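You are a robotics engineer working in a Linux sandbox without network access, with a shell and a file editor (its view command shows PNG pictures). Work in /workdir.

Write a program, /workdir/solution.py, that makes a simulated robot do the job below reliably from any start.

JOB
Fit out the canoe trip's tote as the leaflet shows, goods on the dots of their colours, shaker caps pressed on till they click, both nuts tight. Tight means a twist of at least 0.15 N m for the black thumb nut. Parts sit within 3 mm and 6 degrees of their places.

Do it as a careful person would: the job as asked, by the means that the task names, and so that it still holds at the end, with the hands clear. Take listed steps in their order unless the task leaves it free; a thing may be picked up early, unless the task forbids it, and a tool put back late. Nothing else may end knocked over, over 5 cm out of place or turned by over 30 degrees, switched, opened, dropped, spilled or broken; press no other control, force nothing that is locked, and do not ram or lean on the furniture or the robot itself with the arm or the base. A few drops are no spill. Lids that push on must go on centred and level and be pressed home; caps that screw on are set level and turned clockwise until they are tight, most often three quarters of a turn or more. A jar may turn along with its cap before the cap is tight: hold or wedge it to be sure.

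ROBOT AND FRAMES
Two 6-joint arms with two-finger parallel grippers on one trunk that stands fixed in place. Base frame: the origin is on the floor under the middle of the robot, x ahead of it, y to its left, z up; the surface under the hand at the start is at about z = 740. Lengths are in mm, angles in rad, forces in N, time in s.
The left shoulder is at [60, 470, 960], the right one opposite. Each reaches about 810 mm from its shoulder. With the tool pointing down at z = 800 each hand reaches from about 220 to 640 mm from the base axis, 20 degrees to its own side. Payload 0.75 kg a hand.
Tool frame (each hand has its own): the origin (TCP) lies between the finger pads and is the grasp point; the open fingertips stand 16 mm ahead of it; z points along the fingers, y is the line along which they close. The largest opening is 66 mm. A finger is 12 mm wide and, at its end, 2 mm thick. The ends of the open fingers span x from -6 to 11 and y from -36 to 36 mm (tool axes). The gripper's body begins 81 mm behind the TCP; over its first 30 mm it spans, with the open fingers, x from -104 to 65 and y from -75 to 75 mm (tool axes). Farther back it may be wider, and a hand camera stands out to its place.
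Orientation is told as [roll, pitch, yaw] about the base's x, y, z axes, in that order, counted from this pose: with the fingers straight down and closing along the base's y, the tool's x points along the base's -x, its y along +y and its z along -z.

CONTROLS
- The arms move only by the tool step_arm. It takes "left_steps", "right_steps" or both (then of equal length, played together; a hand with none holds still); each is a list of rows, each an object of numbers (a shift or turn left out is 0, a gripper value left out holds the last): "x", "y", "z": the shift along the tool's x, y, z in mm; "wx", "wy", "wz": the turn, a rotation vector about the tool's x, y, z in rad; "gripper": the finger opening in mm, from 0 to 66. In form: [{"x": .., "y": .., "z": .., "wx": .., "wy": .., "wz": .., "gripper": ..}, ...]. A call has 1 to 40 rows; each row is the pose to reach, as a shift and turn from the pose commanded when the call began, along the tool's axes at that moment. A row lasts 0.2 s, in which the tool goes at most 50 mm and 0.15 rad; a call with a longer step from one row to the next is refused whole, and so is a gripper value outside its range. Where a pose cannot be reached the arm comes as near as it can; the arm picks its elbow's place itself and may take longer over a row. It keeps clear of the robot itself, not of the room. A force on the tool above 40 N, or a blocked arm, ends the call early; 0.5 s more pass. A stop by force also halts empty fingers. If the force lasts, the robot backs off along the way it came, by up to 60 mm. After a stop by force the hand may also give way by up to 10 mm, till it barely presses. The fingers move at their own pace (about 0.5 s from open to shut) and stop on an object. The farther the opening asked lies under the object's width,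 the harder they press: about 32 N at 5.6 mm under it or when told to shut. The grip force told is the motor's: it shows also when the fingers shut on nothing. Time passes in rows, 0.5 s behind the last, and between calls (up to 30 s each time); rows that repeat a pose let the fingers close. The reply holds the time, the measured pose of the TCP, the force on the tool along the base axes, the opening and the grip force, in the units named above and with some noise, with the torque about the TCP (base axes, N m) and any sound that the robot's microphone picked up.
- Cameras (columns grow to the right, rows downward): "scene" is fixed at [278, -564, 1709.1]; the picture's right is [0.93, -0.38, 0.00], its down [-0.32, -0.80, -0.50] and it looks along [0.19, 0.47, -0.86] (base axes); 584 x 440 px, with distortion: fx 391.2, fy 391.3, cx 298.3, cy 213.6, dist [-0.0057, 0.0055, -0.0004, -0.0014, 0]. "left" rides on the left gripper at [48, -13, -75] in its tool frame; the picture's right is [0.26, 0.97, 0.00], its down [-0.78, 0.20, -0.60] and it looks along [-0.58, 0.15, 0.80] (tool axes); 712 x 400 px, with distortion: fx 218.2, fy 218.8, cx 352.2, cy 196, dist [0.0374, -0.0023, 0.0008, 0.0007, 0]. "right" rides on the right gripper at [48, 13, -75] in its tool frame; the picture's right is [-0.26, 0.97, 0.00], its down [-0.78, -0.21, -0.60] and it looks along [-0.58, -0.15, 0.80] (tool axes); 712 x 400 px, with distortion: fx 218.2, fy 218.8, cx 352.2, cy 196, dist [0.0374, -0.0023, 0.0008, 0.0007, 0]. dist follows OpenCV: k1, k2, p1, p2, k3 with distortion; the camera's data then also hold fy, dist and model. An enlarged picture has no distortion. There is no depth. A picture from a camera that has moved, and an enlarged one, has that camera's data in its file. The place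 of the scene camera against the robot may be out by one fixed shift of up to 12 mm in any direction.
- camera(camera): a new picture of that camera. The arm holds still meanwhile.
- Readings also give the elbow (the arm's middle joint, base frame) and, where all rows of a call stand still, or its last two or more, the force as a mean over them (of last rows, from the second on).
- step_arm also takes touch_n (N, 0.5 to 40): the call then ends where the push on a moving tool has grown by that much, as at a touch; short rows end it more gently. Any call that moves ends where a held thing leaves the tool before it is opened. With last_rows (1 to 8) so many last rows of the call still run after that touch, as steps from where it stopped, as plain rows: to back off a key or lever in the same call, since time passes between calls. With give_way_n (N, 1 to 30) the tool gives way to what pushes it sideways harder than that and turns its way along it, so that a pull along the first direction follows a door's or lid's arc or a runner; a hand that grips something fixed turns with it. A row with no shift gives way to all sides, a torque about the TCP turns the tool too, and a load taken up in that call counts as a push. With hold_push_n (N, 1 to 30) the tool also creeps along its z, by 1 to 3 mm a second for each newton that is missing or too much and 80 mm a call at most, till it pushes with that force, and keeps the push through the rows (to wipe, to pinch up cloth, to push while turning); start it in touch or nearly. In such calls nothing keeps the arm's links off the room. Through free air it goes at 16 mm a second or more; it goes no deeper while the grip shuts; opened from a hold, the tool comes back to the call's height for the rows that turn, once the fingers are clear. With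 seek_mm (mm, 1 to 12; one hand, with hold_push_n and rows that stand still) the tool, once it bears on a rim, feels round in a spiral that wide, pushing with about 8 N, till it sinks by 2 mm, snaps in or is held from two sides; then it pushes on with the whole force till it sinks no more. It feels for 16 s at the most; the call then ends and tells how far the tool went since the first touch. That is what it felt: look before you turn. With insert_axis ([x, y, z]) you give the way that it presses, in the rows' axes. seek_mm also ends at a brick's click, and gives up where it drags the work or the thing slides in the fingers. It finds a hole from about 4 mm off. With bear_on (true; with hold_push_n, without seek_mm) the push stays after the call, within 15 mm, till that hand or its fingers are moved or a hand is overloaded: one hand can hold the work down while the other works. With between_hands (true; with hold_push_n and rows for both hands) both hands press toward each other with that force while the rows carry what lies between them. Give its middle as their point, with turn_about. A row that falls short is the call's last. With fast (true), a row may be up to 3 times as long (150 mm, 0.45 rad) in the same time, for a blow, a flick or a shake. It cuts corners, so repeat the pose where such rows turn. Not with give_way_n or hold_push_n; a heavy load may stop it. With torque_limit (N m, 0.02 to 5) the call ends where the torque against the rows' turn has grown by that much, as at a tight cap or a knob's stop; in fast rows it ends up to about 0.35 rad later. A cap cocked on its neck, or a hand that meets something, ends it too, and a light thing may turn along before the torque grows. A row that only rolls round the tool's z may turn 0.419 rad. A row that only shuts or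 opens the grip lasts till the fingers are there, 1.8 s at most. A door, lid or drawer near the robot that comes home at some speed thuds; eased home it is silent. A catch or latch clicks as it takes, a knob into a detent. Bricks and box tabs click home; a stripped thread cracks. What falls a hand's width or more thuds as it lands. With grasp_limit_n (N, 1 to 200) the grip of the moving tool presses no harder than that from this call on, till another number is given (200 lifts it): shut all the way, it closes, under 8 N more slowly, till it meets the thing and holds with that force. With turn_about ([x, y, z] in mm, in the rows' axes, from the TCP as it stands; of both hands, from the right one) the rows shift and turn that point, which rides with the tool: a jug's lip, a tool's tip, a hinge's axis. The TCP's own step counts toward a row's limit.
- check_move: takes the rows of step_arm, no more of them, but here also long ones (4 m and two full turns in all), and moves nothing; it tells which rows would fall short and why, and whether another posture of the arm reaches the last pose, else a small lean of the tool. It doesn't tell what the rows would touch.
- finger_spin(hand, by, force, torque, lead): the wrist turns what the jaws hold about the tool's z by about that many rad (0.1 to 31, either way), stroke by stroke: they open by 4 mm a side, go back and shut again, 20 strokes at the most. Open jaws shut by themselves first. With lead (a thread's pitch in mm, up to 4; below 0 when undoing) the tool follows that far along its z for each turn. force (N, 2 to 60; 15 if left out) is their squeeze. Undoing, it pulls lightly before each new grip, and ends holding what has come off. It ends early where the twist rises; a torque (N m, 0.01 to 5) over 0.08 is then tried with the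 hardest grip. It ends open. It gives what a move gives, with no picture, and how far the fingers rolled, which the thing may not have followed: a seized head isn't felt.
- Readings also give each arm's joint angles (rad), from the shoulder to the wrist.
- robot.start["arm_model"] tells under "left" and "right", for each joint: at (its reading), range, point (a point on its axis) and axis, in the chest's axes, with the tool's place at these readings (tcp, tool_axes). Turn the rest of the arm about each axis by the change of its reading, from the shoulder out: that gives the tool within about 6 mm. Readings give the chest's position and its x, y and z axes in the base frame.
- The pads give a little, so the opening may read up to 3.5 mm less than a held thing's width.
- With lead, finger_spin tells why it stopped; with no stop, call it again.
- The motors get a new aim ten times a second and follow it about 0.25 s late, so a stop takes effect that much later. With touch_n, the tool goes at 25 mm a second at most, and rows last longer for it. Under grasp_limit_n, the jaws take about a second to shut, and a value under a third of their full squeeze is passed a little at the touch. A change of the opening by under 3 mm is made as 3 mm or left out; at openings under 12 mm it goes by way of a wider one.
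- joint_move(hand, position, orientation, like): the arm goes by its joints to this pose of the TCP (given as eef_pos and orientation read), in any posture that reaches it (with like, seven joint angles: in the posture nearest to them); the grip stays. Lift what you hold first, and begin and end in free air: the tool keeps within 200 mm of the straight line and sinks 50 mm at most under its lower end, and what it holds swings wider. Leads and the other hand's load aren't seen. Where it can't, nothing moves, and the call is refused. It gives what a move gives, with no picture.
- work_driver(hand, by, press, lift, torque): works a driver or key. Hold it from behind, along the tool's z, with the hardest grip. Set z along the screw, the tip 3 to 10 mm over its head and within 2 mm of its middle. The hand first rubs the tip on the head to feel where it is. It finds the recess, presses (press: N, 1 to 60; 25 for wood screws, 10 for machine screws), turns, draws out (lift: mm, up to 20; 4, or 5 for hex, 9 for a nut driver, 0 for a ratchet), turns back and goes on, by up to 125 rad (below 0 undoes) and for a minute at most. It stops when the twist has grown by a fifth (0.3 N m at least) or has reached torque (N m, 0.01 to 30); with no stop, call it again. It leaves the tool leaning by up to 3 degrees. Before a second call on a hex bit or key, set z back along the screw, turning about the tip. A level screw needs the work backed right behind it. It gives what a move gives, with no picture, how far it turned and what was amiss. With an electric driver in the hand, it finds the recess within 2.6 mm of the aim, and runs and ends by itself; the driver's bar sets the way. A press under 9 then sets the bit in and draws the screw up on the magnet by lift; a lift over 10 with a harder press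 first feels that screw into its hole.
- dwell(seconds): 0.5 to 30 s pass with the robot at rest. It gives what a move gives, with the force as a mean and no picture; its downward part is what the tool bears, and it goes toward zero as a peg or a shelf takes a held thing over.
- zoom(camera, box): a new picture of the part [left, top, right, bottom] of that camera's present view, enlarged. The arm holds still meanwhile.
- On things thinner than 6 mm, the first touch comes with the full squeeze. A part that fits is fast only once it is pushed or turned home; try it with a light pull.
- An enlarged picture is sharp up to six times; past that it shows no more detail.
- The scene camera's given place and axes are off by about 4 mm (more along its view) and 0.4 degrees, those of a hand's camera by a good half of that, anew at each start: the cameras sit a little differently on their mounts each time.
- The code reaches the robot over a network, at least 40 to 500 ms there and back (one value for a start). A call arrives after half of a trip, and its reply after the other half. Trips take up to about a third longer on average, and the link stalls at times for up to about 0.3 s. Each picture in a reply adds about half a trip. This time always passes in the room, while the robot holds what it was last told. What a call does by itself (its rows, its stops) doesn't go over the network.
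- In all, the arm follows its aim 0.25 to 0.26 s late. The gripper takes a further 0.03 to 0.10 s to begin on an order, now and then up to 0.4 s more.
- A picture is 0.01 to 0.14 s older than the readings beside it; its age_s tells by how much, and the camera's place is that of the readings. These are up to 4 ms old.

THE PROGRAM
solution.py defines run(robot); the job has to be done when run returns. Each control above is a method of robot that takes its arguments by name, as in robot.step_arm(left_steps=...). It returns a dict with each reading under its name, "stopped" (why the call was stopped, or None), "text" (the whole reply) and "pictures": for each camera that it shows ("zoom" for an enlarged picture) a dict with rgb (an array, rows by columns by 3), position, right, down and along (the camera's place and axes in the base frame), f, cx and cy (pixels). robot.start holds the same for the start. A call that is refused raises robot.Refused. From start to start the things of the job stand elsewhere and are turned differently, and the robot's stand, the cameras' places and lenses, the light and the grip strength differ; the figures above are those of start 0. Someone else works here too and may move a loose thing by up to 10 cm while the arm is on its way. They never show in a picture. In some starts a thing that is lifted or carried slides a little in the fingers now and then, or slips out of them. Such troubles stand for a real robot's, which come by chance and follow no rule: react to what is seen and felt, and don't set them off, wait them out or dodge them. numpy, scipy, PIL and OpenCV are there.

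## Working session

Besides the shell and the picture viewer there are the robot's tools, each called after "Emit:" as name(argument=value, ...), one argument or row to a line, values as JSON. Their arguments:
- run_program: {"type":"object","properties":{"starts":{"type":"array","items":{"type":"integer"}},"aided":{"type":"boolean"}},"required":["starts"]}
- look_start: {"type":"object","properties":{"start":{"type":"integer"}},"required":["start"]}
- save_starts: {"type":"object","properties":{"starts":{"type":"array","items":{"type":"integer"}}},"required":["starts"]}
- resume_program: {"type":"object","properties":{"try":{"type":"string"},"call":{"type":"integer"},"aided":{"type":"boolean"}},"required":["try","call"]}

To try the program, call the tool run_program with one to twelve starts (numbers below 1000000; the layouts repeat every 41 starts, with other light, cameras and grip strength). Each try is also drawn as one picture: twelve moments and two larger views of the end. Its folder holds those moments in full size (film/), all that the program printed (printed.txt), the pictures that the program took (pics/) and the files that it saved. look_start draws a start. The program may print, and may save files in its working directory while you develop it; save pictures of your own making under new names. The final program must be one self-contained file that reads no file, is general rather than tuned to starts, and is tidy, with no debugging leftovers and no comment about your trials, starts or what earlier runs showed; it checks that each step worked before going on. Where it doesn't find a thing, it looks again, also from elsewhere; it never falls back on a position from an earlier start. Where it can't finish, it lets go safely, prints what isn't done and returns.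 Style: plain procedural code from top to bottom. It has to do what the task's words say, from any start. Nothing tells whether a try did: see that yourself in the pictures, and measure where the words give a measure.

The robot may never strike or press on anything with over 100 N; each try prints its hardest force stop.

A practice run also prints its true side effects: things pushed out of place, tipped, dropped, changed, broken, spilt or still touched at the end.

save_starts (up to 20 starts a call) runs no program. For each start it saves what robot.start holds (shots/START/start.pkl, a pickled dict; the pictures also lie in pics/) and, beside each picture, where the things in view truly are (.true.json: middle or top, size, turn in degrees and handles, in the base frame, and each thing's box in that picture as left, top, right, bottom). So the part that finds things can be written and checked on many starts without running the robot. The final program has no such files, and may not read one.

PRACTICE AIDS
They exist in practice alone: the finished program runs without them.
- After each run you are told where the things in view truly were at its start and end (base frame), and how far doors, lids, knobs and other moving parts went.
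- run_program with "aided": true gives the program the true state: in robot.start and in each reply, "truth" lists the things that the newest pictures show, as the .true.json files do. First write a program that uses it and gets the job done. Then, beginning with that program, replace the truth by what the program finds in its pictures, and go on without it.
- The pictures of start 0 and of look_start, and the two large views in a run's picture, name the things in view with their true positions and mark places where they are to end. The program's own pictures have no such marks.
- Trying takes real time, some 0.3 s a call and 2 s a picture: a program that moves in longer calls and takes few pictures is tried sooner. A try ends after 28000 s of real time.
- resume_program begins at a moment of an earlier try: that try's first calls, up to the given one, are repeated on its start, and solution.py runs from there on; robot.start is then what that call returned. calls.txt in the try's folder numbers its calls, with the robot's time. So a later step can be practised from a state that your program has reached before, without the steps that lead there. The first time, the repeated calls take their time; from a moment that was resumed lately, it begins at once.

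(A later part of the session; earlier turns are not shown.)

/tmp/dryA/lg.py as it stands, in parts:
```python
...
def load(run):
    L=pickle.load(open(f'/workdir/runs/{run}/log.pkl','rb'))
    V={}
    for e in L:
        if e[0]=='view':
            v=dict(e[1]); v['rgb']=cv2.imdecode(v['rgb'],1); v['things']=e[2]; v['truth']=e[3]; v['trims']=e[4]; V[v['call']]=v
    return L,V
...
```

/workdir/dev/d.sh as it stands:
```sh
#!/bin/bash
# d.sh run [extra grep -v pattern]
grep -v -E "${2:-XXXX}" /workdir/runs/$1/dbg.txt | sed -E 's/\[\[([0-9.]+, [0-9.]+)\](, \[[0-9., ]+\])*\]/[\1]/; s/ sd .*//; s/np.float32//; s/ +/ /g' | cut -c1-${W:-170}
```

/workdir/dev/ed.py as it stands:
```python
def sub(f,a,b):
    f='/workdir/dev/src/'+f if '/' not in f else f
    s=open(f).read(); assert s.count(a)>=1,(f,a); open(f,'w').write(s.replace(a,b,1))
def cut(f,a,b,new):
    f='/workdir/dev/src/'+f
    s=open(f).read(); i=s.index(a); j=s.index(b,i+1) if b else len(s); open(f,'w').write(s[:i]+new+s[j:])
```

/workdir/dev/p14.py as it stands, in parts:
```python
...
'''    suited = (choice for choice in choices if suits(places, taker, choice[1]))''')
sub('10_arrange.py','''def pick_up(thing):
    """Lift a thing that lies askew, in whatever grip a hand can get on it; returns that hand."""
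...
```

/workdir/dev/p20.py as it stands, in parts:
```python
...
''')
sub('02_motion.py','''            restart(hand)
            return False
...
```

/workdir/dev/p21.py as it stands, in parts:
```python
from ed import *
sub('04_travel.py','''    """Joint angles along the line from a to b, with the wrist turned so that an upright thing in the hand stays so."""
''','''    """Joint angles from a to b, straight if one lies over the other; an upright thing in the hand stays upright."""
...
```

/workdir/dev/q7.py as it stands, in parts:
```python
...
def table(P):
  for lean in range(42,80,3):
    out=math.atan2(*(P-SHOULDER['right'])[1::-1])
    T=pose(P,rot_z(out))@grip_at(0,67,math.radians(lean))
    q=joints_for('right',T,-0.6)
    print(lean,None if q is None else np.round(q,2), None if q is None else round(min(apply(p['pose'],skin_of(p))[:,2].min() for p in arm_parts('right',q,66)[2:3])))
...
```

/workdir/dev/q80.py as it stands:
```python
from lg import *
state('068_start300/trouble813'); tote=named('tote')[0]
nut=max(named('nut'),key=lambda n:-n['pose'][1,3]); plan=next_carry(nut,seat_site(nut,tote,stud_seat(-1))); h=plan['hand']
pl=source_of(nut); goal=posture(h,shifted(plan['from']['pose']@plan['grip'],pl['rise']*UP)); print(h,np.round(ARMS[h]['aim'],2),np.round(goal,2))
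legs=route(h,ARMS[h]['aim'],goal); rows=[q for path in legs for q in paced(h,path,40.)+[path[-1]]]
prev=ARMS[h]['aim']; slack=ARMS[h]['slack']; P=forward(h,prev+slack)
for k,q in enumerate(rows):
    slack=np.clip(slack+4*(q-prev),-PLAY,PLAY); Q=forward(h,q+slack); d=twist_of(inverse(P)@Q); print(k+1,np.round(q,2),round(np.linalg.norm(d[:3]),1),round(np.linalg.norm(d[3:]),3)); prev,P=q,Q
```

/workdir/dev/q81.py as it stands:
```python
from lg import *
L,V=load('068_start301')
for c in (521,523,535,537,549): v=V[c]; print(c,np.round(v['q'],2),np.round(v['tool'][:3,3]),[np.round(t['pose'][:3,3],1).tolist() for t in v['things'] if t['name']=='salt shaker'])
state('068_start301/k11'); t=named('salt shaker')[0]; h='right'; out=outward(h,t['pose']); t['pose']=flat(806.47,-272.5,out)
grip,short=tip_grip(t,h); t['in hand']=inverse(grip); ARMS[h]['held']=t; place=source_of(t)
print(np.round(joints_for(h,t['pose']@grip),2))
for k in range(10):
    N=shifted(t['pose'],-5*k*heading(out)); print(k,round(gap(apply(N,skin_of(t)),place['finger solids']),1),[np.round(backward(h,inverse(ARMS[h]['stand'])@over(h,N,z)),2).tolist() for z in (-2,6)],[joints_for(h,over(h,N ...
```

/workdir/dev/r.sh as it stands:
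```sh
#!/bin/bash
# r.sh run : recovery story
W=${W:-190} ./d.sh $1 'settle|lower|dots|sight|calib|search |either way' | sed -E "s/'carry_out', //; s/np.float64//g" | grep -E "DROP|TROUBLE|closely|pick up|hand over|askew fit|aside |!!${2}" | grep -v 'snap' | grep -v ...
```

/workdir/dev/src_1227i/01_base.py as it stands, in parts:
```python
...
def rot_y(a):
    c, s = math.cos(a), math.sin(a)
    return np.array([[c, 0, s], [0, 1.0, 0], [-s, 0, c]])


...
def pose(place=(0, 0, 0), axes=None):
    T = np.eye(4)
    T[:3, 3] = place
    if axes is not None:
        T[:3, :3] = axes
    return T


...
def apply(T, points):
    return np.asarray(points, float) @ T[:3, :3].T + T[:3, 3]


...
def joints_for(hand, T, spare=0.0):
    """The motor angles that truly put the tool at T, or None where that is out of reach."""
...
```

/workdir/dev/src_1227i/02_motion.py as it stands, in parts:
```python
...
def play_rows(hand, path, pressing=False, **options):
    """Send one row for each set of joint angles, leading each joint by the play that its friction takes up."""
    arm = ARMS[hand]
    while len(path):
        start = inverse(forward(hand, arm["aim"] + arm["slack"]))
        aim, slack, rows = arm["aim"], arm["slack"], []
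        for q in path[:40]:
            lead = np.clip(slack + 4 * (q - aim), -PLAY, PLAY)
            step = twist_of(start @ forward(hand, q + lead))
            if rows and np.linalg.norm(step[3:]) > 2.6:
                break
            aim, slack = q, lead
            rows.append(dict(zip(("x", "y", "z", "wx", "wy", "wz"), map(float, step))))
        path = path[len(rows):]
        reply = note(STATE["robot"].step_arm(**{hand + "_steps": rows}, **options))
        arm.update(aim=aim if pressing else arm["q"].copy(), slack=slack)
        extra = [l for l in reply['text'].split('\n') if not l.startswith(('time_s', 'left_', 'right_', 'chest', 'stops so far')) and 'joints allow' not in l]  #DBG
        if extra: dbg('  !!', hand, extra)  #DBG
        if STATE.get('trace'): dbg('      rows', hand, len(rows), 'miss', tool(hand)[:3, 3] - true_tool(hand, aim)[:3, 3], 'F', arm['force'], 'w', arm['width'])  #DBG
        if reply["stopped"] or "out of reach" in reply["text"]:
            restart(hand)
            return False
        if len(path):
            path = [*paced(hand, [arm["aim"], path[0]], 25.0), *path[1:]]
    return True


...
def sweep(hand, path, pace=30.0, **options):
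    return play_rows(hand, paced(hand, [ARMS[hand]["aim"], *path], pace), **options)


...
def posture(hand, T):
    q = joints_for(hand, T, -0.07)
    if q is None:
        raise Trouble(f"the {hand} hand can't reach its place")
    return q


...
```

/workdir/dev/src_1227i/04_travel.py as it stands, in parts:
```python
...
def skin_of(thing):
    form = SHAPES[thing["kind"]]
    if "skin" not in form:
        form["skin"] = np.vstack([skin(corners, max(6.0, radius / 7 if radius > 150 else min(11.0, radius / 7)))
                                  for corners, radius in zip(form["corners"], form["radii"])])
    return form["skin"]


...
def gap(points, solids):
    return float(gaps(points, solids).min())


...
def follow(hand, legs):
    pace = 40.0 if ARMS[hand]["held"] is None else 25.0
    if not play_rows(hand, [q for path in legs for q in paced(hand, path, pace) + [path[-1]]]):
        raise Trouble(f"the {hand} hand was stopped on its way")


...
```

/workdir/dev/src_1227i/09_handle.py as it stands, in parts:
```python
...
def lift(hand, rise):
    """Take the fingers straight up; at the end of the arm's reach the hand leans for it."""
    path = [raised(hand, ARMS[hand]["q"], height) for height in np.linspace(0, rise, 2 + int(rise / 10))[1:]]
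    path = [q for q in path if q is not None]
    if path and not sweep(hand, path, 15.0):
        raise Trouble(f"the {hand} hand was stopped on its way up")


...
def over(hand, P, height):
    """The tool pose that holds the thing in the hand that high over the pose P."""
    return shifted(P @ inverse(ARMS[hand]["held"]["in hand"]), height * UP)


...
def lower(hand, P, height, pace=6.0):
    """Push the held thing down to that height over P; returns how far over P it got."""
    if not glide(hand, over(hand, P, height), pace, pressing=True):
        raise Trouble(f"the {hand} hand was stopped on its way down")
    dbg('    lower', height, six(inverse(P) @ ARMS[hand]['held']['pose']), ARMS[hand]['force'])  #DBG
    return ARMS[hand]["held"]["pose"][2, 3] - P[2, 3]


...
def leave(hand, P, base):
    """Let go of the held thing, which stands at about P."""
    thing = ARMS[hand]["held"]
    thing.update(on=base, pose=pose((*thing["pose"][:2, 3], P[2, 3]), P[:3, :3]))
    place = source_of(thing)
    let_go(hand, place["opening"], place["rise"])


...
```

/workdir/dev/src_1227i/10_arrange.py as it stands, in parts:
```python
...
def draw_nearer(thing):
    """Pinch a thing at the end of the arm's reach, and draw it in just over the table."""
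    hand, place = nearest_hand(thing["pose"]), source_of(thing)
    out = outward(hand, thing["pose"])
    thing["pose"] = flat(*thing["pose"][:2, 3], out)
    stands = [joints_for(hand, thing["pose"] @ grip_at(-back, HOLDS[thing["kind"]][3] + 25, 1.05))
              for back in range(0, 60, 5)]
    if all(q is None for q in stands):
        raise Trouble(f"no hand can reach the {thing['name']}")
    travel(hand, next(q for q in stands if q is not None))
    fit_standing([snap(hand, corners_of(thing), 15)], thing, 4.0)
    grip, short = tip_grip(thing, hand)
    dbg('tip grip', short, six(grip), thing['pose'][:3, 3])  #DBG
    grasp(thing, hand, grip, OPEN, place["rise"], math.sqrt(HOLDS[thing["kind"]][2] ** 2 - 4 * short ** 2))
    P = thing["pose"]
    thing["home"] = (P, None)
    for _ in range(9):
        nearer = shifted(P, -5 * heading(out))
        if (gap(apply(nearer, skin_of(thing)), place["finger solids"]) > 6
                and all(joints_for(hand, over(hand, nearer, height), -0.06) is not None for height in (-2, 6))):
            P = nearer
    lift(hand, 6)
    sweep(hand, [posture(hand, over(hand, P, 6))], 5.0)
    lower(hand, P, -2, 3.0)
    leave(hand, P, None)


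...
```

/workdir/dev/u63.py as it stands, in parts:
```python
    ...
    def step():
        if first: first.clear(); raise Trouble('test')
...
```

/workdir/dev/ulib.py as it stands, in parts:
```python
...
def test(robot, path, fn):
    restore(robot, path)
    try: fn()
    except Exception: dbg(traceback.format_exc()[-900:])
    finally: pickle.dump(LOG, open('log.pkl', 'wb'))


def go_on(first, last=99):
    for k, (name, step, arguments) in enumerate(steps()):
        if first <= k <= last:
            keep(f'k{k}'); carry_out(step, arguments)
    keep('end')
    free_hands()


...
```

```bash
cd /workdir/dev; python3 q81.py 2>&1 | head -30; ./d.sh 068_start301 "grep -vE 'settle|fit '" | awk -F'[][ ]' '$2>=505 && $2<=560' | head -40; python3 - <<'E'
import pickle
s=pickle.load(open('/workdir/shots/0/start.pkl','rb'))
for j in s['arm_model']['right']['joints'] if 'joints' in s['arm_model']['right'] else s['arm_model']['right'].items(): print(j)
E
```

```text
521 [0.25 1.19 0.61 0.   0.34 0.01] [ 799. -272.  849.] [[805.9, -272.7, 740.0]]
523 [ 0.25  1.12  0.73 -0.05  0.27  0.02] [ 794. -276.  859.] [[806.5, -272.5, 740.4]]
535 [ 0.26  1.14  0.66 -0.06  0.3   0.03] [ 800. -274.  865.] [[807.3, -272.3, 740.0]]
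537 [ 0.25  1.12  0.73 -0.05  0.27  0.03] [ 794. -276.  857.] [[809.5, -272.5, 740.3]]
549 [ 0.25  1.17  0.63 -0.07  0.33  0.05] [ 801. -275.  861.] [[811.5, -271.4, 740.0]]
[ 0.25  1.2   0.71 -0.08  0.2   0.05]
0 29.9 [[0.26, 1.2, 0.69, -0.04, 0.18, 0.04], [0.26, 1.19, 0.7, -0.04, 0.19, 0.04]] [True, True]
1 29.9 [[0.26, 1.17, 0.75, -0.05, 0.14, 0.05], [0.26, 1.16, 0.76, -0.05, 0.15, 0.05]] [False, True]
2 29.8 [[0.26, 1.15, 0.81, -0.07, 0.11, 0.06], [0.26, 1.13, 0.82, -0.06, 0.12, 0.06]] [False, False]
3 29.8 [[0.26, 1.12, 0.86, -0.09, 0.09, 0.08], [0.26, 1.1, 0.87, -0.08, 0.1, 0.07]] [False, False]
4 29.8 [[0.26, 1.1, 0.91, -0.12, 0.06, 0.12], [0.26, 1.08, 0.92, -0.1, 0.07, 0.1]] [False, False]
5 30.0 [[0.26, 1.08, 0.96, -0.2, 0.04, 0.2], [0.26, 1.06, 0.96, -0.16, 0.05, 0.15]] [False, False]
6 30.0 [[0.26, 1.06, 1.0, -0.48, 0.02, 0.48], [0.26, 1.04, 1.01, -0.28, 0.03, 0.28]] [False, False]
7 30.0 [[0.26, 1.04, 1.04, -2.32, 0.01, 2.32], [0.26, 1.02, 1.05, -1.01, 0.01, 1.01]] [False, False]
8 30.0 [[0.26, 1.02, 1.08, -2.87, 0.03, 2.87], [0.26, 1.0, 1.09, -2.68, 0.02, 2.68]] [False, False]
9 30.0 [[0.26, 1.0, 1.12, -2.98, 0.05, 2.98], [0.26, 0.98, 1.12, -2.93, 0.04, 2.92]] [False, False]
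[506 999s] held cinnamon shaker [0.69, 340.0] 0.82 slid [-0.15, 0.26, 0.05, 0.04, 0.41, -0.0] base [-0.35, -0.52, -0.24, 0.12, 0.13, 0.17]
[514 1016s] settle right 6 0.36 [0.63]
[515 1017s] lower -2.5 [0.36, 0.19, -0.08, -0.09, -0.12, -0.18] [-0.2, 0.0, 5.0]
[519 1022s] fit tote 0.78 1931 moved [-0.33, 0.01, -0.1, -0.02, 0.09, 0.02]
[519 1022s] rider cinnamon shaker 0.7 [-0.39, -0.85, -0.09]
[519 1022s] on dot cinnamon shaker 0.55
[519 1022s] KEEP k11
[521 1029s] fit salt shaker 0.52 304 moved [0.62, 0.07, 0.43, 0.04, 0.02, -0.0]
[521 1029s] tip grip 0 [-12.54, 0.0, 77.38, 0.0, 119.0, 0.0] [806.47, -272.49, 740.43]
[523 1030s] fit salt shaker 0.52 315 moved [-0.42, -0.03, 0.19, 0.12, -0.03, -0.0]
[527 1038s] settle right 3 0.69 [-0.45]
[528 1040s] gripped salt shaker 46.8 [-0.97, -0.69, 0.38, 0.05, -0.52, 0.02]
[531 1044s] lower -2 [1.29, -0.04, 4.11, -0.3, -0.23, -0.09] [-7.4, -2.6, 1.3]
[535 1049s] fit salt shaker 0.54 325 moved [2.06, -0.74, 0.3, 0.12, -0.05, -0.0]
[535 1049s] tip grip 3 [-15.54, 0.0, 77.38, 0.0, 119.0, 0.0] [809.51, -272.53, 740.3]
[537 1051s] fit salt shaker 0.51 316 moved [-0.3, 0.46, 0.07, 0.1, -0.03, -0.0]
[541 1059s] settle right 3 0.81 [0.2]
[542 1062s] gripped salt shaker 46.5 [-0.9, -1.19, -0.73, -0.09, -0.19, -0.18]
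[545 1065s] lower -2 [2.51, 0.14, 6.0, 0.05, -0.62, -0.09] [-7.5, -3.0, 0.8]
[549 1070s] fit salt shaker 0.53 316 moved [0.84, 0.49, 0.14, 0.1, -0.06, -0.0]
[549 1070s] tip grip 6 [-18.54, 0.0, 77.38, 0.0, 119.0, 0.0] [812.18, -270.71, 740.14]
[551 1072s] fit salt shaker 0.5 314 moved [-0.78, 0.23, 0.1, 0.08, -0.03, -0.0]
[554 1078s] settle right 2 0.44 [-0.17]
[555 1080s] gripped salt shaker 46.2 [-1.3, -0.18, 0.28, -0.05, -0.45, 0.04]
[558 1084s] lower -2 [2.75, -2.5, 6.61, -0.25, -0.74, -0.34] [-8.5, -4.6, 1.5]
('at', [0.66026, -0.07278, 0.0, 1.5399, -0.00035, 1.69367, 0.65572])
('range', [[-3.05433, 3.05433], [-1.81514, 1.22173], [0.0, 0.0], [0.03491, 3.10669], [-3.05433, 3.05433], [-1.8326, 2.19911], [-3.05433, 3.05433]])
('point', [[60.0, -470.0, -48.0], [60.0, -470.0, 0.0], [60.0, -470.0, 0.0], [89.7, -447.0, 303.5], [246.8, -325.0, 324.2], [325.3, -264.0, 334.6], [323.8, -265.2, 229.9]])
('axis', [[0.0, 0.0, 1.0], [-0.6133, 0.7898, 0.0], [0.0, 0.0, 0.0], [-0.6133, 0.7898, 0.0], [0.7856, 0.61, 0.1035], [-0.6133, 0.7899, -0.0004], [-0.015, -0.0121, -0.9998]])
('slides', [False, False, False, False, False, False, False])
('tcp', [322.4, -266.4, 134.9])
('tool_axes', [[-0.9999, -0.0036, 0.0142], [-0.0038, 0.9999, -0.012], [-0.0142, -0.0121, -0.9998]])
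```

```bash
cd /workdir/dev; cat > p22.py <<'E'
from ed import *
sub('02_motion.py','''        aim, slack, rows = arm["aim"], arm["slack"], []
''','''        aim, slack, rows, last = arm["aim"], arm["slack"], [], np.zeros(6)
''')
sub('02_motion.py','''            if rows and np.linalg.norm(step[3:]) > 2.6:
                break
            aim, slack = q, lead
''','''            if rows and (np.linalg.norm(step[3:]) > 2.6 or np.linalg.norm((step - last)[:3]) > 49):
                break
            aim, slack, last = q, lead, step
''')
sub('04_travel.py','pace = 40.0 if','pace = 34.0 if')
cut('10_arrange.py','''    for _ in range(9):
        nearer =''','''    leave(hand, P, None)
''','''    spots = [P @ pose((-back, 0, 24 * tilt), rot_y(tilt)) for back in range(45, 0, -5) for tilt in (0, 0.04, 0.08)]
    nearer = next((N for N in spots if gap(apply(N, skin_of(thing)), place["finger solids"]) > 6
                   and all(joints_for(hand, over(hand, N, height), -0.06) is not None for height in (-2, 6))), P)
    lift(hand, 6)
    sweep(hand, [posture(hand, over(hand, nearer, 6))], 5.0)
    lower(hand, nearer, -2, 3.0)
''')
sub('10_arrange.py','''and draw it in just over the table."""''','''and draw it in just over the table, tipping it a little."""''')
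E
cat ed.py; python3 p22.py; grep -n -A26 "^def draw_nearer" src/10_arrange.py
cat > u72.py <<'E'


def run(robot): test(robot, '/workdir/runs/068_start301/k11.pkl', lambda: go_on(11, 12))
E
./build.sh "ulib.py u72.py"; python3 q80.py | head -30; sed -n 518,523p /workdir/runs/068_start301/calls.txt | cut -c1-150
```

```text
def sub(f,a,b):
    f='/workdir/dev/src/'+f if '/' not in f else f
    s=open(f).read(); assert s.count(a)>=1,(f,a); open(f,'w').write(s.replace(a,b,1))
def cut(f,a,b,new):
    f='/workdir/dev/src/'+f
    s=open(f).read(); i=s.index(a); j=s.index(b,i+1) if b else len(s); open(f,'w').write(s[:i]+new+s[j:])
181:def draw_nearer(thing):
182-    """Pinch a thing at the end of the arm's reach, and draw it in just over the table, tipping it a little."""
183-    hand, place = nearest_hand(thing["pose"]), source_of(thing)
184-    out = outward(hand, thing["pose"])
185-    thing["pose"] = flat(*thing["pose"][:2, 3], out)
186-    stands = [joints_for(hand, thing["pose"] @ grip_at(-back, HOLDS[thing["kind"]][3] + 25, 1.05))
187-              for back in range(0, 60, 5)]
188-    if all(q is None for q in stands):
189-        raise Trouble(f"no hand can reach the {thing['name']}")
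190-    travel(hand, next(q for q in stands if q is not None))
191-    fit_standing([snap(hand, corners_of(thing), 15)], thing, 4.0)
192-    grip, short = tip_grip(thing, hand)
193-    dbg('tip grip', short, six(grip), thing['pose'][:3, 3])  #DBG
194-    grasp(thing, hand, grip, OPEN, place["rise"], math.sqrt(HOLDS[thing["kind"]][2] ** 2 - 4 * short ** 2))
195-    P = thing["pose"]
196-    thing["home"] = (P, None)
197-    spots = [P @ pose((-back, 0, 24 * tilt), rot_y(tilt)) for back in range(45, 0, -5) for tilt in (0, 0.04, 0.08)]
198-    nearer = next((N for N in spots if gap(apply(N, skin_of(thing)), place["finger solids"]) > 6
199-                   and all(joints_for(hand, over(hand, N, height), -0.06) is not None for height in (-2, 6))), P)
200-    lift(hand, 6)
201-    sweep(hand, [posture(hand, over(hand, nearer, 6))], 5.0)
202-    lower(hand, nearer, -2, 3.0)
203-    leave(hand, P, None)
204-
205-
206-def look_closely(thing):
207-    """Look at a thing that has fallen from near, to tell its top from its foot and whether it is askew."""
2881 ../solution.py
right [ 0.17 -0.43  1.89 -0.01  1.65  0.11] [ 1.24  1.05  0.77 -0.02  1.31  0.5 ]
1 [ 0.22 -0.38  1.83 -0.01  1.65  0.13] 26.4 0.037
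2 [ 0.3  -0.27  1.73 -0.01  1.65  0.16] 40.8 0.053
3 [ 0.38 -0.16  1.62 -0.01  1.65  0.19] 40.3 0.051
4 [ 0.45 -0.06  1.52 -0.01  1.64  0.21] 40.1 0.049
5 [ 0.53  0.04  1.43 -0.01  1.64  0.24] 40.1 0.047
6 [ 0.6   0.13  1.34 -0.01  1.64  0.27] 40.1 0.046
7 [ 0.67  0.22  1.25 -0.01  1.64  0.29] 40.1 0.044
8 [ 0.73  0.31  1.16 -0.02  1.64  0.31] 40.1 0.043
9 [ 0.8   0.4   1.08 -0.02  1.64  0.34] 40.1 0.042
10 [ 0.86  0.48  1.   -0.02  1.64  0.36] 40.1 0.04
11 [ 0.92  0.56  0.92 -0.02  1.64  0.38] 40.1 0.039
12 [ 0.98  0.64  0.84 -0.02  1.64  0.4 ] 40.1 0.039
13 [ 1.04  0.72  0.76 -0.02  1.64  0.42] 40.0 0.038
14 [ 1.1   0.79  0.69 -0.02  1.63  0.44] 40.0 0.037
15 [ 1.16  0.87  0.61 -0.02  1.63  0.47] 40.0 0.037
16 [ 1.21  0.95  0.54 -0.02  1.63  0.49] 40.0 0.036
17 [ 1.24  0.98  0.5  -0.02  1.63  0.5 ] 20.0 0.018
18 [ 1.24  0.98  0.5  -0.02  1.63  0.5 ] 0.0 0.0
19 [ 1.24  0.97  0.59 -0.02  1.56  0.5 ] 10.1 0.008
20 [ 1.24  0.98  0.69 -0.02  1.44  0.5 ] 52.6 0.024
21 [ 1.24  1.02  0.75 -0.02  1.35  0.5 ] 38.5 0.0
22 [ 1.24  1.05  0.77 -0.02  1.31  0.5 ] 19.2 0.0
23 [ 1.24  1.05  0.77 -0.02  1.31  0.5 ] 0.0 0.0
518 1022.0 s step_arm
519 1022.1 s zoom
520 1028.6 s step_arm
521 1028.7 s zoom
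522 1029.9 s step_arm
523 1030.1 s zoom
```

Emit:
resume_program(
  try="068_start301",
  call=519,
)

```text
start 301: the program ran to its end; ended at 1174 s after 70 calls; force stops 0; side effects: none; picture: runs/069_start301/film.png
truly, at the start (base frame, mm): plywood tote middle [506.0, 55.0, 828.0], turned -90.0 degrees; long divider middle [520.0, 270.0, 778.0], turned 0.0 degrees; short divider middle [520.0, 310.0, 778.0], turned 0.0 degrees; short divider middle [520.0, 350.0, 778.0], turned 0.0 degrees; short divider middle [520.0, 390.0, 778.0], turned 0.0 degrees; salt shaker middle [799.0, -288.0, 782.0], turned 66.0 degrees; pepper shaker middle [599.0, -338.0, 782.0], turned 174.0 degrees; cinnamon shaker middle [507.0, -154.0, 782.0], turned -173.0 degrees; chili shaker middle [373.0, -371.0, 782.0], turned 103.0 degrees; oil flask middle [554.0, -433.0, 797.0], turned -92.0 degrees; syrup flask middle [520.0, -269.0, 797.0], turned -10.0 degrees; soap flask middle [600.0, -235.0, 797.0], turned -52.0 degrees; match tin middle [632.0, -104.0, 787.0], turned 36.0 degrees; carrying bar middle [363.0, 38.0, 748.0], turned -88.0 degrees; shaker cap middle [402.0, -234.0, 747.0], turned 111.0 degrees; shaker cap middle [465.0, -444.0, 747.0], turned 61.0 degrees
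truly, at the end (base frame, mm): plywood tote middle [404.0, 84.0, 828.0], turned -90.0 degrees; long divider middle [405.0, 85.0, 779.0], turned -90.0 degrees; short divider middle [404.0, 18.0, 779.0], turned 0.0 degrees; short divider middle [405.0, 84.0, 779.0], turned 0.0 degrees; short divider middle [405.0, 150.0, 779.0], turned 0.0 degrees; salt shaker middle [372.0, 184.0, 791.0], turned 103.0 degrees; pepper shaker middle [372.0, 118.0, 791.0], turned -156.0 degrees; cinnamon shaker middle [371.0, 51.0, 791.0], turned -148.0 degrees; chili shaker middle [371.0, -13.0, 791.0], turned 94.0 degrees; oil flask middle [438.0, 182.0, 806.0], turned 92.0 degrees; syrup flask middle [438.0, 118.0, 806.0], turned 31.0 degrees; soap flask middle [438.0, 52.0, 806.0], turned -27.0 degrees; match tin middle [437.0, -15.0, 796.0], turned 17.0 degrees; carrying bar middle [505.0, 452.0, 748.0], turned 0.0 degrees; shaker cap middle [402.0, -234.0, 747.0], turned 111.0 degrees; shaker cap middle [465.0, -444.0, 747.0], turned 61.0 degrees
```

```bash
cd /workdir/dev; ./d.sh 069_start301 "grep -vE 'xxx'" | head -24 | cut -c1-170; echo; ./r.sh 068_start307 | head -30 | cut -c1-200;  ./r.sh 068_start308 | head -10 | cut -c1-200
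```

```text
[0 1022s] KEEP k11
[2 1029s] fit salt shaker 0.54 302 moved [0.55, 0.02, 0.38, 0.02, 0.04, -0.0]
[2 1029s] tip grip 0 [-12.54, 0.0, 77.38, 0.0, 119.0, 0.0] [806.42, -272.55, 740.38]
[4 1031s] fit salt shaker 0.54 315 moved [0.23, -0.11, 0.1, 0.11, -0.03, -0.0]
[8 1039s] settle right 3 0.91 [0.82]
[9 1042s] gripped salt shaker 46.5 [-2.25, -0.91, -0.36, 0.04, -0.39, 0.15]
[12 1046s] lower -2 [0.87, 2.83, 4.43, 0.22, -0.29, 0.43] [-7.2, -1.1, 1.0]
[14 1050s] plan salt shaker right 1.99 48.0 True [581.39, 37.68, 740.0]
[16 1055s] fit salt shaker 0.57 346 moved [-3.21, -0.52, 0.15, 0.02, 0.1, 0.0]
[18 1059s] settle right 1 0.71 [0.21]
[19 1062s] gripped salt shaker 46.5 [1.18, 0.95, 1.6, -0.12, 0.3, 0.19]
[22 1070s] held salt shaker [0.68, 311.0] 0.0 slid [-0.29, 0.35, -0.13, -0.21, -0.35, 0.24] base [-0.29, 0.35, -0.13, -0.21, -0.35, 0.24]
[23 1073s] settle right 1 0.89 [-1.86]
[24 1074s] lower -3 [0.71, -1.22, 0.08, -0.16, -0.18, -0.19] [-2.3, -1.3, 2.6]
[26 1078s] plan salt shaker left 1.33 30.0 False [369.09, 190.58, 749.08]
[29 1090s] fit salt shaker 0.66 403 moved [0.84, 0.12, 0.01, 0.06, -0.17, 0.0]
[32 1096s] settle left 2 0.8 [1.16]
[33 1098s] gripped salt shaker 46.2 [0.37, 0.9, 1.66, 0.2, -0.08, 0.14]
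[36 1105s] held salt shaker [0.63, 345.0] 0.81 slid [-0.72, 0.14, 0.64, -0.06, -0.11, 0.04] base [1.1, -0.56, 0.45, -0.12, -0.19, -0.05]
[40 1114s] settle left 2 0.78 [-0.23]
[41 1115s] lower -2.5 [0.54, 0.76, 0.17, -0.02, -0.16, 0.26] [-2.4, 1.4, 5.8]
[45 1119s] fit tote 0.81 1356 moved [-0.29, 0.15, 0.65, 0.27, -0.14, 0.13]
[45 1119s] rider salt shaker 0.75 [-0.7, 0.25, 0.24]
[45 1119s] on dot salt shaker 0.79

[397 642s] TROUBLE the left hand can't reach along its line ['put_short_divider', 'slot_in', 'glide']
[654 995s] TROUBLE the short divider doesn't go in ['put_short_divider', 'slot_in']
[756 1162s] !! right ['stopped in row 6 (right hand): the held thing left the tool; the commanded pose is now the measured one']
[756 1162s] TROUBLE the right hand was stopped on its way up ['put_good', 'fetch', 'take', 'lift']
[806 1237s] closely syrup flask 0.8399999737739563 303 [563.84, -98.12, 742.37, 0.23, -0.36, 0.0]
[806 1237s] closely syrup flask 0.23999999463558197 228 [563.23, -97.51, 854.21, 178.64, -0.0, 0.22]
[951 1537s] TROUBLE the salt shaker isn't where it was ['put_good', 'fetch', 'take', 'grasp', 'look_before_grasp', 'fit_standing']
[90 143s] aside bar left 0.01 [1.5, 0.0, 19.5, 0.0, 180.0, 0.0] [440.64, 412.86, 740.0, 0.0, 0.0, -31.11]
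[303 574s] TROUBLE the left hand can't reach along its line ['put_short_divider', 'slot_in', 'glide']
[542 1002s] !! right ['stopped in row 4 (right hand): the held thing left the tool; the commanded pose is now the measured one']
[542 1002s] TROUBLE the right hand was stopped on its way up ['put_good', 'fetch', 'take', 'lift']
[592 1073s] closely pepper shaker 0.7699999809265137 300 [560.42, -7.54, 740.48, 0.17, -0.4, -0.0]
[592 1073s] closely pepper shaker 0.6499999761581421 186 [560.09, -7.62, 816.51, 179.66, -0.0, -0.54]
[699 1285s] TROUBLE the cap isn't where it was ['put_cap', 'fetch', 'take', 'grasp', 'look_before_grasp', 'fit_standing']
```

```bash
cd /workdir/dev; ./d.sh 068_start307 "grep -vE 'xxx'" | awk -F'[][ ]' '$2>=300 && $2<=400' | grep -v "settle" | head -44 | cut -c1-170; echo;  ./d.sh 068_start308 "grep -vE 'xxx'" | awk -F'[][ ]' '$2>=280 && $2<=304' | head -20 | cut -c1-170
```

```text
[300 496s] press 10 [-0.09, 0.32, -0.09] [2.7, -1.6, 19.1]
[303 498s] held short divider [0.9, 256.0] 0.79 slid [0.03, 0.07, -0.09, -0.28, -1.25, -0.3] base [0.26, -0.51, -0.8, -0.01, 0.42, -0.05]
[303 498s] at (np.float64(1.2357651488793164), np.float64(4.533088131066847))
[304 500s] lower -3 [-1.51, -1.22, 3.83, -0.46, 0.14, 0.05] [-11.8, 6.9, 11.6]
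[305 502s] press 10 [0.0, 0.51, 0.01] [0.3, -0.5, 19.6]
[308 503s] held short divider [0.85, 255.0] 0.79 slid [0.05, 0.08, 0.04, -0.24, -0.53, -0.12] base [0.16, -0.08, -0.54, -0.0, 0.36, 0.03]
[308 503s] at (np.float64(1.5740624244475028), np.float64(3.926524258841937))
[309 505s] lower -3 [-1.29, -0.76, 3.37, -0.37, -0.21, 0.26] [-9.5, 6.5, 11.7]
[310 507s] press 10 [0.03, 0.1, -0.08] [-1.4, 1.5, 18.3]
[314 511s] held short divider [0.83, 401.0] 0.86 slid [-1.56, 0.35, 0.79, -0.03, -0.87, 0.45] base [0.02, 0.54, -0.16, 0.04, 0.08, 0.11]
[314 511s] at (np.float64(0.5866980894832218), np.float64(67.6769143685043))
[317 516s] lower 53.0 [0.99, -0.14, 51.99, 0.09, -0.11, 0.08] [2.0, -1.4, 0.5]
[324 530s] lower 36.0 [0.11, 0.05, 36.25, -0.03, 0.09, 0.03] [-1.0, 0.9, 0.5]
[326 530s] held short divider [0.84, 351.0] 0.85 slid [-0.85, -0.05, -0.23, 0.34, -0.26, 0.24] base [-0.06, -0.29, -0.56, 0.05, 0.2, -0.08]
[326 530s] at (np.float64(1.0749641485178874), np.float64(36.64689708687388))
[327 533s] lower 23.65 [1.29, 0.27, 25.44, -0.25, -0.3, -0.03] [-2.0, 0.9, 1.6]
[329 533s] held short divider [0.88, 310.0] 0.85 slid [-0.14, -0.02, -0.07, -0.07, -0.09, 0.06] base [0.09, -0.04, -0.54, 0.06, 0.21, -0.02]
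[329 533s] at (np.float64(1.4603739203307693), np.float64(25.72787601510447))
[330 535s] lower 12.73 [0.28, -0.22, 14.17, -0.18, -0.1, 0.08] [1.6, -0.6, 1.3]
[332 535s] held short divider [0.9, 279.0] 0.8 slid [1.11, -0.14, -0.42, -0.08, 0.16, 0.02] base [-0.27, 0.01, -0.47, 0.05, 0.17, 0.04]
[332 535s] at (np.float64(0.34257883361188424), np.float64(14.9917234170033))
[333 538s] lower -3 [0.3, -0.55, 2.89, -0.27, -0.04, -0.16] [2.6, -0.7, 10.5]
[334 540s] press 10 [-0.34, 0.44, -0.34] [6.2, -3.7, 15.3]
[337 542s] held short divider [0.9, 259.0] 0.84 slid [1.58, -0.24, -0.38, 0.31, -0.73, -0.07] base [-0.21, -0.16, -0.5, 0.0, 0.22, -0.01]
[337 542s] at (np.float64(1.7001361651854108), np.float64(4.9061225186111415))
[338 544s] lower -3 [-0.92, -0.72, 3.92, -0.25, -0.01, -0.23] [-11.0, 6.5, 7.9]
[339 545s] press 10 [-0.26, 0.34, -0.35] [0.4, -1.0, 14.9]
[342 547s] held short divider [0.92, 263.0] 0.8 slid [0.48, -0.02, -0.21, 0.05, -0.73, -0.18] base [0.14, 0.09, -0.49, -0.01, 0.32, -0.09]
[342 547s] at (np.float64(1.4884196132749228), np.float64(5.965561736876111))
[343 549s] lower -3 [-1.2, -1.18, 3.54, -0.24, -0.33, 0.08] [-11.4, 6.7, 9.4]
[344 551s] press 10 [-0.08, 0.23, -0.09] [2.7, -1.2, 17.4]
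[347 552s] held short divider [0.89, 256.0] 0.8 slid [0.24, -0.0, -0.05, -0.33, -0.04, -0.15] base [0.37, -0.12, -0.8, -0.02, 0.37, -0.04]
[347 552s] at (np.float64(1.727784957765253), np.float64(4.643843485914658))
[348 554s] lower -3 [-2.01, -0.99, 4.05, 0.0, 0.17, -0.01] [-11.9, 7.5, 10.1]
[349 556s] press 10 [-0.13, 0.54, -0.03] [-0.8, 0.5, 17.1]
[352 558s] held short divider [0.9, 261.0] 0.81 slid [0.38, -0.03, -0.4, 0.07, -0.92, 0.09] base [0.06, 0.27, -0.7, 0.01, 0.39, -0.01]
[352 558s] at (np.float64(1.8734762609460234), np.float64(5.56086975772223))
[353 560s] lower -3 [-2.12, -1.28, 4.09, 0.01, -0.06, -0.24] [-11.9, 8.5, 10.5]
[354 562s] press 10 [-0.26, 0.54, -0.05] [-2.7, 1.4, 16.8]
[358 565s] held short divider [0.84, 401.0] 0.87 slid [-1.53, 0.09, -1.05, -0.06, -1.05, -0.04] base [0.81, -0.44, 3.39, 0.03, -0.06, 0.05]
[358 565s] at (np.float64(0.47970989403488695), np.float64(69.60766364263202))
[370 590s] lower 53.0 [0.55, -0.35, 54.18, 0.15, -0.17, -0.17] [2.0, -1.0, 1.8]
[378 606s] lower 36.0 [0.63, -0.48, 41.53, -0.12, -0.16, -0.08] [-0.8, 1.3, 8.8]
[380 611s] lower 36.0 [0.78, -0.66, 41.7, -0.12, -0.21, -0.13] [2.3, -0.1, 8.3]

[285 539s] settle left 13 0.92 [-1.62, -1.47]
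[286 541s] lower 36.0 [0.37, -0.84, 38.77, 0.06, -0.23, -0.07] [-0.3, 0.3, 6.2]
[294 558s] settle left 8 0.49 [0.32, 0.31]
[295 560s] lower 36.0 [-0.88, -1.19, 38.79, 0.08, -0.01, -0.2] [1.9, -1.4, 7.3]
[297 565s] settle left 2 0.64 [-0.58, -0.58]
[298 567s] lower 36.0 [0.17, -0.24, 37.76, -0.1, -0.17, -0.03] [2.0, -2.7, 6.7]
[300 567s] held short divider [0.52, 359.0] 0.85 slid [-0.42, -0.29, -0.69, -0.74, -1.2, -0.71] base [0.15, 0.19, 0.21, 0.03, -0.12, 0.06]
[300 567s] held short divider [0.91, 366.0] 0.85 slid [0.5, 0.1, 0.04, -0.43, -7.7, -0.29] base [-0.0, 0.01, 0.26, 0.0, -0.12, -0.0]
[300 567s] at (np.float64(5.957510758790071), np.float64(43.435206122043155))
[303 574s] held short divider [0.92, 405.0] 0.86 slid [0.01, 0.03, 0.02, 0.44, -0.64, -0.1] base [0.21, -0.91, 0.0, 0.11, -0.12, -0.05]
[303 574s] at (np.float64(3.747422855934918), np.float64(82.76559434741216))
[303 574s] TROUBLE the left hand can't reach along its line ['carry_out', 'put_short_divider', 'slot_in', 'glide']
[303 574s] KEEP trouble302
[304 574s] held short divider [0.92, 148.0] 0.0 slid [0.34, -0.34, -1.79, -0.2, 0.3, 0.05] base [0.34, -0.34, -1.79, -0.2, 0.3, 0.05]
```

```bash
cd /workdir/dev; ./d.sh 068_start307 "grep -vE 'xxx'" | awk -F'[][ ]' '$2>=60 && $2<=720' | grep -E "plan|KEEP|TROUBLE|work place|is at|gripped|!!" | head -40 | cut -c1-170; ./d.sh 068_start307 "grep -vE 'xxx'" | awk -F'[][ ]' '$2>=380 && $2<=400' | head -20 | cut -c1-170; ./d.sh 068_start307 "grep -vE 'xxx'" | awk -F'[][ ]' '$2>=654 && $2<=720' | grep -E " at |lower|press" | head -30 | cut -c1-170; cat q65.py
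```

```text
[94 141s] KEEP k0
[94 141s] work place 203 1.85 [423.06, 73.0] -88.9 True
[94 141s] KEEP k1
[94 141s] plan long divider left 0.18 0.0 False [423.06, 73.0, 749.0]
[101 183s] gripped long divider 3.8 [0.36, 0.42, 0.61, 0.25, 0.01, 0.04]
[139 236s] KEEP k2
[139 236s] plan short divider left 0.22 6.0 False [423.76, 6.56, 748.4]
[147 255s] gripped short divider 3.8 [0.33, 0.59, 1.92, -0.13, 0.23, -0.16]
[173 303s] KEEP k3
[173 303s] plan short divider left 0.12 0.0 False [423.36, 72.01, 749.3]
[181 320s] gripped short divider 3.8 [-0.78, -0.13, 0.69, -0.33, 0.01, -0.28]
[213 372s] KEEP k4
[213 372s] plan short divider left 0.21 6.0 False [421.8, 137.93, 749.15]
[222 389s] gripped short divider 3.8 [0.28, 0.3, 0.92, -0.17, 0.05, -0.22]
[397 642s] TROUBLE the left hand can't reach along its line ['carry_out', 'put_short_divider', 'slot_in', 'glide']
[397 642s] KEEP trouble396
[453 720s] plan short divider left 0.21 6.0 False [422.68, 138.61, 748.55]
[461 743s] gripped short divider 3.8 [-0.58, 0.32, -0.03, 0.01, -0.13, -0.03]
[654 995s] TROUBLE the short divider doesn't go in ['carry_out', 'put_short_divider', 'slot_in']
[654 995s] KEEP trouble653
[711 1075s] plan short divider left 0.21 6.0 False [424.63, 138.06, 748.3]
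[718 1097s] gripped short divider 3.8 [0.46, -0.06, 0.54, -0.12, 0.07, 0.23]
[380 611s] lower 36.0 [0.78, -0.66, 41.7, -0.12, -0.21, -0.13] [2.3, -0.1, 8.3]
[386 624s] settle left 6 0.67 [0.23, -0.04]
[387 626s] lower 36.0 [1.22, -0.44, 40.62, -0.12, -0.16, -0.02] [1.3, 0.3, 6.7]
[388 628s] settle left 1 0.59 [0.44, 0.14]
[389 630s] lower 36.0 [0.61, -0.86, 40.67, -0.11, -0.04, -0.12] [3.0, -1.8, 9.3]
[393 639s] settle left 4 0.58 [-0.54, -0.56]
[394 641s] lower 36.0 [2.03, -0.69, 40.19, 0.09, -0.7, -0.01] [0.4, 0.8, 5.6]
[397 642s] held short divider [0.81, 414.0] 0.81 slid [-1.31, 0.35, 1.73, 0.08, -7.54, 0.15] base [-0.84, 0.21, -0.18, 0.1, 0.33, 0.07]
[397 642s] at (np.float64(8.383927284526068), np.float64(79.87816597845745))
[397 642s] TROUBLE the left hand can't reach along its line ['carry_out', 'put_short_divider', 'slot_in', 'glide']
[397 642s] KEEP trouble396
[398 642s] held short divider [0.88, 165.0] 0.0 slid [0.75, -0.07, -0.14, -0.0, 0.57, -0.08] base [0.75, -0.07, -0.14, -0.0, 0.57, -0.08]
[662 1015s] lower 7 [0.23, -0.51, 7.44, 0.02, 0.01, -0.01] [0.7, 0.2, 1.2]
[663 1016s] lower -3 [0.21, -0.31, 0.66, 0.09, 0.01, -0.07] [0.8, 0.1, 7.5]
from lg import *
run=sys.argv[1]; calls=[int(c) for c in sys.argv[2].split(',')]
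L,V=load(run); ims=[]
for c in calls:
    if c not in V: print('no',c,[k for k in V if abs(k-c)<4]); continue
    v=V[c]; use(v)
    ts=[t for t in v['things'] if t['name'] in sys.argv[3].split(',')]
    im=overlay(v,ts,v['things'],lift=True) if os.environ.get('OV') else lifted(v)
    print(c,v['hand'],im.shape)
    ims.append(im)
save(ims,cols=2)
```

```bash
cd /workdir/dev; ./d.sh 068_start307 "grep -vE 'xxx'" | awk -F'[][ ]' '$2>=461 && $2<=520' | grep -E " at |lower|press" | head -30 | cut -c1-150;echo; ./d.sh 068_start307 "grep -vE 'xxx'" | awk -F'[][ ]' '$2>=718 && $2<=750' | grep -E " at |lower|press" | head -30 | cut -c1-150; OV=1 python3 q65.py 068_start307 345,346,347,350,351,352 "short divider,long divider"
```

```text
[466 756s] at (np.float64(2.7044706849052296), np.float64(70.33332784075083))
[470 763s] lower 53.0 [-0.69, 0.48, 52.97, 0.09, 0.35, -0.02] [-0.2, 0.2, 1.1]
[472 767s] lower 36.0 [0.44, 0.09, 39.8, -0.12, -0.0, -0.2] [0.3, -0.1, 4.1]
[475 773s] lower 36.0 [0.62, -0.27, 38.96, -0.28, -0.03, 0.31] [-0.2, -0.1, 3.7]
[477 777s] lower 36.0 [0.28, 0.11, 38.3, -0.08, 0.26, 0.2] [1.0, -0.2, 2.1]
[479 777s] at (np.float64(0.704819990695861), np.float64(42.12112654606074))
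[482 779s] at (np.float64(1.9245520215427365), np.float64(75.81238001624808))
[489 793s] lower 53.0 [-0.2, 0.21, 52.6, 0.07, -0.03, -0.05] [-0.5, 0.2, 1.2]
[492 799s] lower 36.0 [1.31, 0.26, 37.5, -0.26, -0.16, 0.17] [1.4, -1.6, 1.1]
[494 799s] at (np.float64(1.1194007278425737), np.float64(37.634955985521856))
[495 802s] lower 24.63 [0.79, -0.1, 25.24, -0.33, -0.29, 0.08] [0.4, 0.0, 1.3]
[497 802s] at (np.float64(0.28460419743922477), np.float64(26.06265845943483))
[498 804s] lower 13.06 [-0.3, 0.38, 13.75, 0.02, 0.28, -0.22] [-1.4, -0.4, 2.8]
[500 804s] at (np.float64(0.7171575432393247), np.float64(14.399345948807877))
[501 807s] lower -3 [-0.07, -0.29, 2.82, -0.2, -0.09, -0.16] [-4.0, 1.8, 9.2]
[502 809s] press 10 [-0.42, 0.38, -0.44] [-2.2, -0.6, 13.6]
[505 811s] at (np.float64(1.4094954462976943), np.float64(4.749276263590332))
[506 813s] lower -3 [-0.35, -0.76, 2.87, 0.11, -0.15, -0.21] [-10.6, 7.2, 10.2]
[507 814s] press 10 [-0.12, 0.18, -0.11] [-1.8, 0.9, 14.9]
[510 816s] at (np.float64(0.7455857719802718), np.float64(4.388937747895966))
[511 818s] lower -3 [-0.78, -1.0, 3.13, -0.02, -0.11, -0.04] [-11.4, 8.5, 10.0]
[512 820s] press 10 [0.02, 0.28, -0.07] [2.2, -2.2, 18.3]
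[515 821s] at (np.float64(0.4741984644035457), np.float64(3.755724233070964))
[516 823s] lower -3 [-0.55, -0.76, 2.84, -0.27, -0.4, -0.13] [-10.2, 6.2, 10.2]
[517 825s] press 10 [0.04, 0.36, 0.06] [-1.5, 0.9, 17.6]
[520 826s] at (np.float64(0.5085759784944011), np.float64(3.7526603504674085))

[723 1110s] at (np.float64(2.2996704213608568), np.float64(70.99078709651519))
[733 1130s] lower 53.0 [0.19, 0.1, 53.19, -0.18, 0.04, 0.2] [0.1, -0.9, 1.1]
[735 1134s] lower 36.0 [0.46, 0.24, 36.04, -0.15, -0.08, -0.26] [0.8, -1.0, 0.9]
[737 1134s] at (np.float64(0.985002266563761), np.float64(36.45747831937558))
[738 1136s] lower 23.46 [0.32, 0.44, 24.15, -0.22, -0.02, -0.33] [0.0, 0.3, 2.1]
[740 1136s] at (np.float64(0.8839960869990395), np.float64(24.937326592353656))
[741 1139s] lower 11.94 [0.63, 0.46, 12.88, -0.29, -0.17, -0.39] [0.2, -0.8, 1.5]
[743 1139s] at (np.float64(0.752926394552116), np.float64(13.428159547857831))
[744 1141s] lower -3 [0.47, 0.16, 0.55, -0.27, -0.09, -0.25] [-3.0, 2.3, 7.2]
[746 1141s] at (np.float64(0.31696045002466994), np.float64(0.7584842942837895))
no 345 [342, 346, 347]
346 left (398, 712, 3)
347 right (398, 712, 3)
no 350 [347, 351, 352]
351 left (398, 712, 3)
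352 right (398, 712, 3)
```

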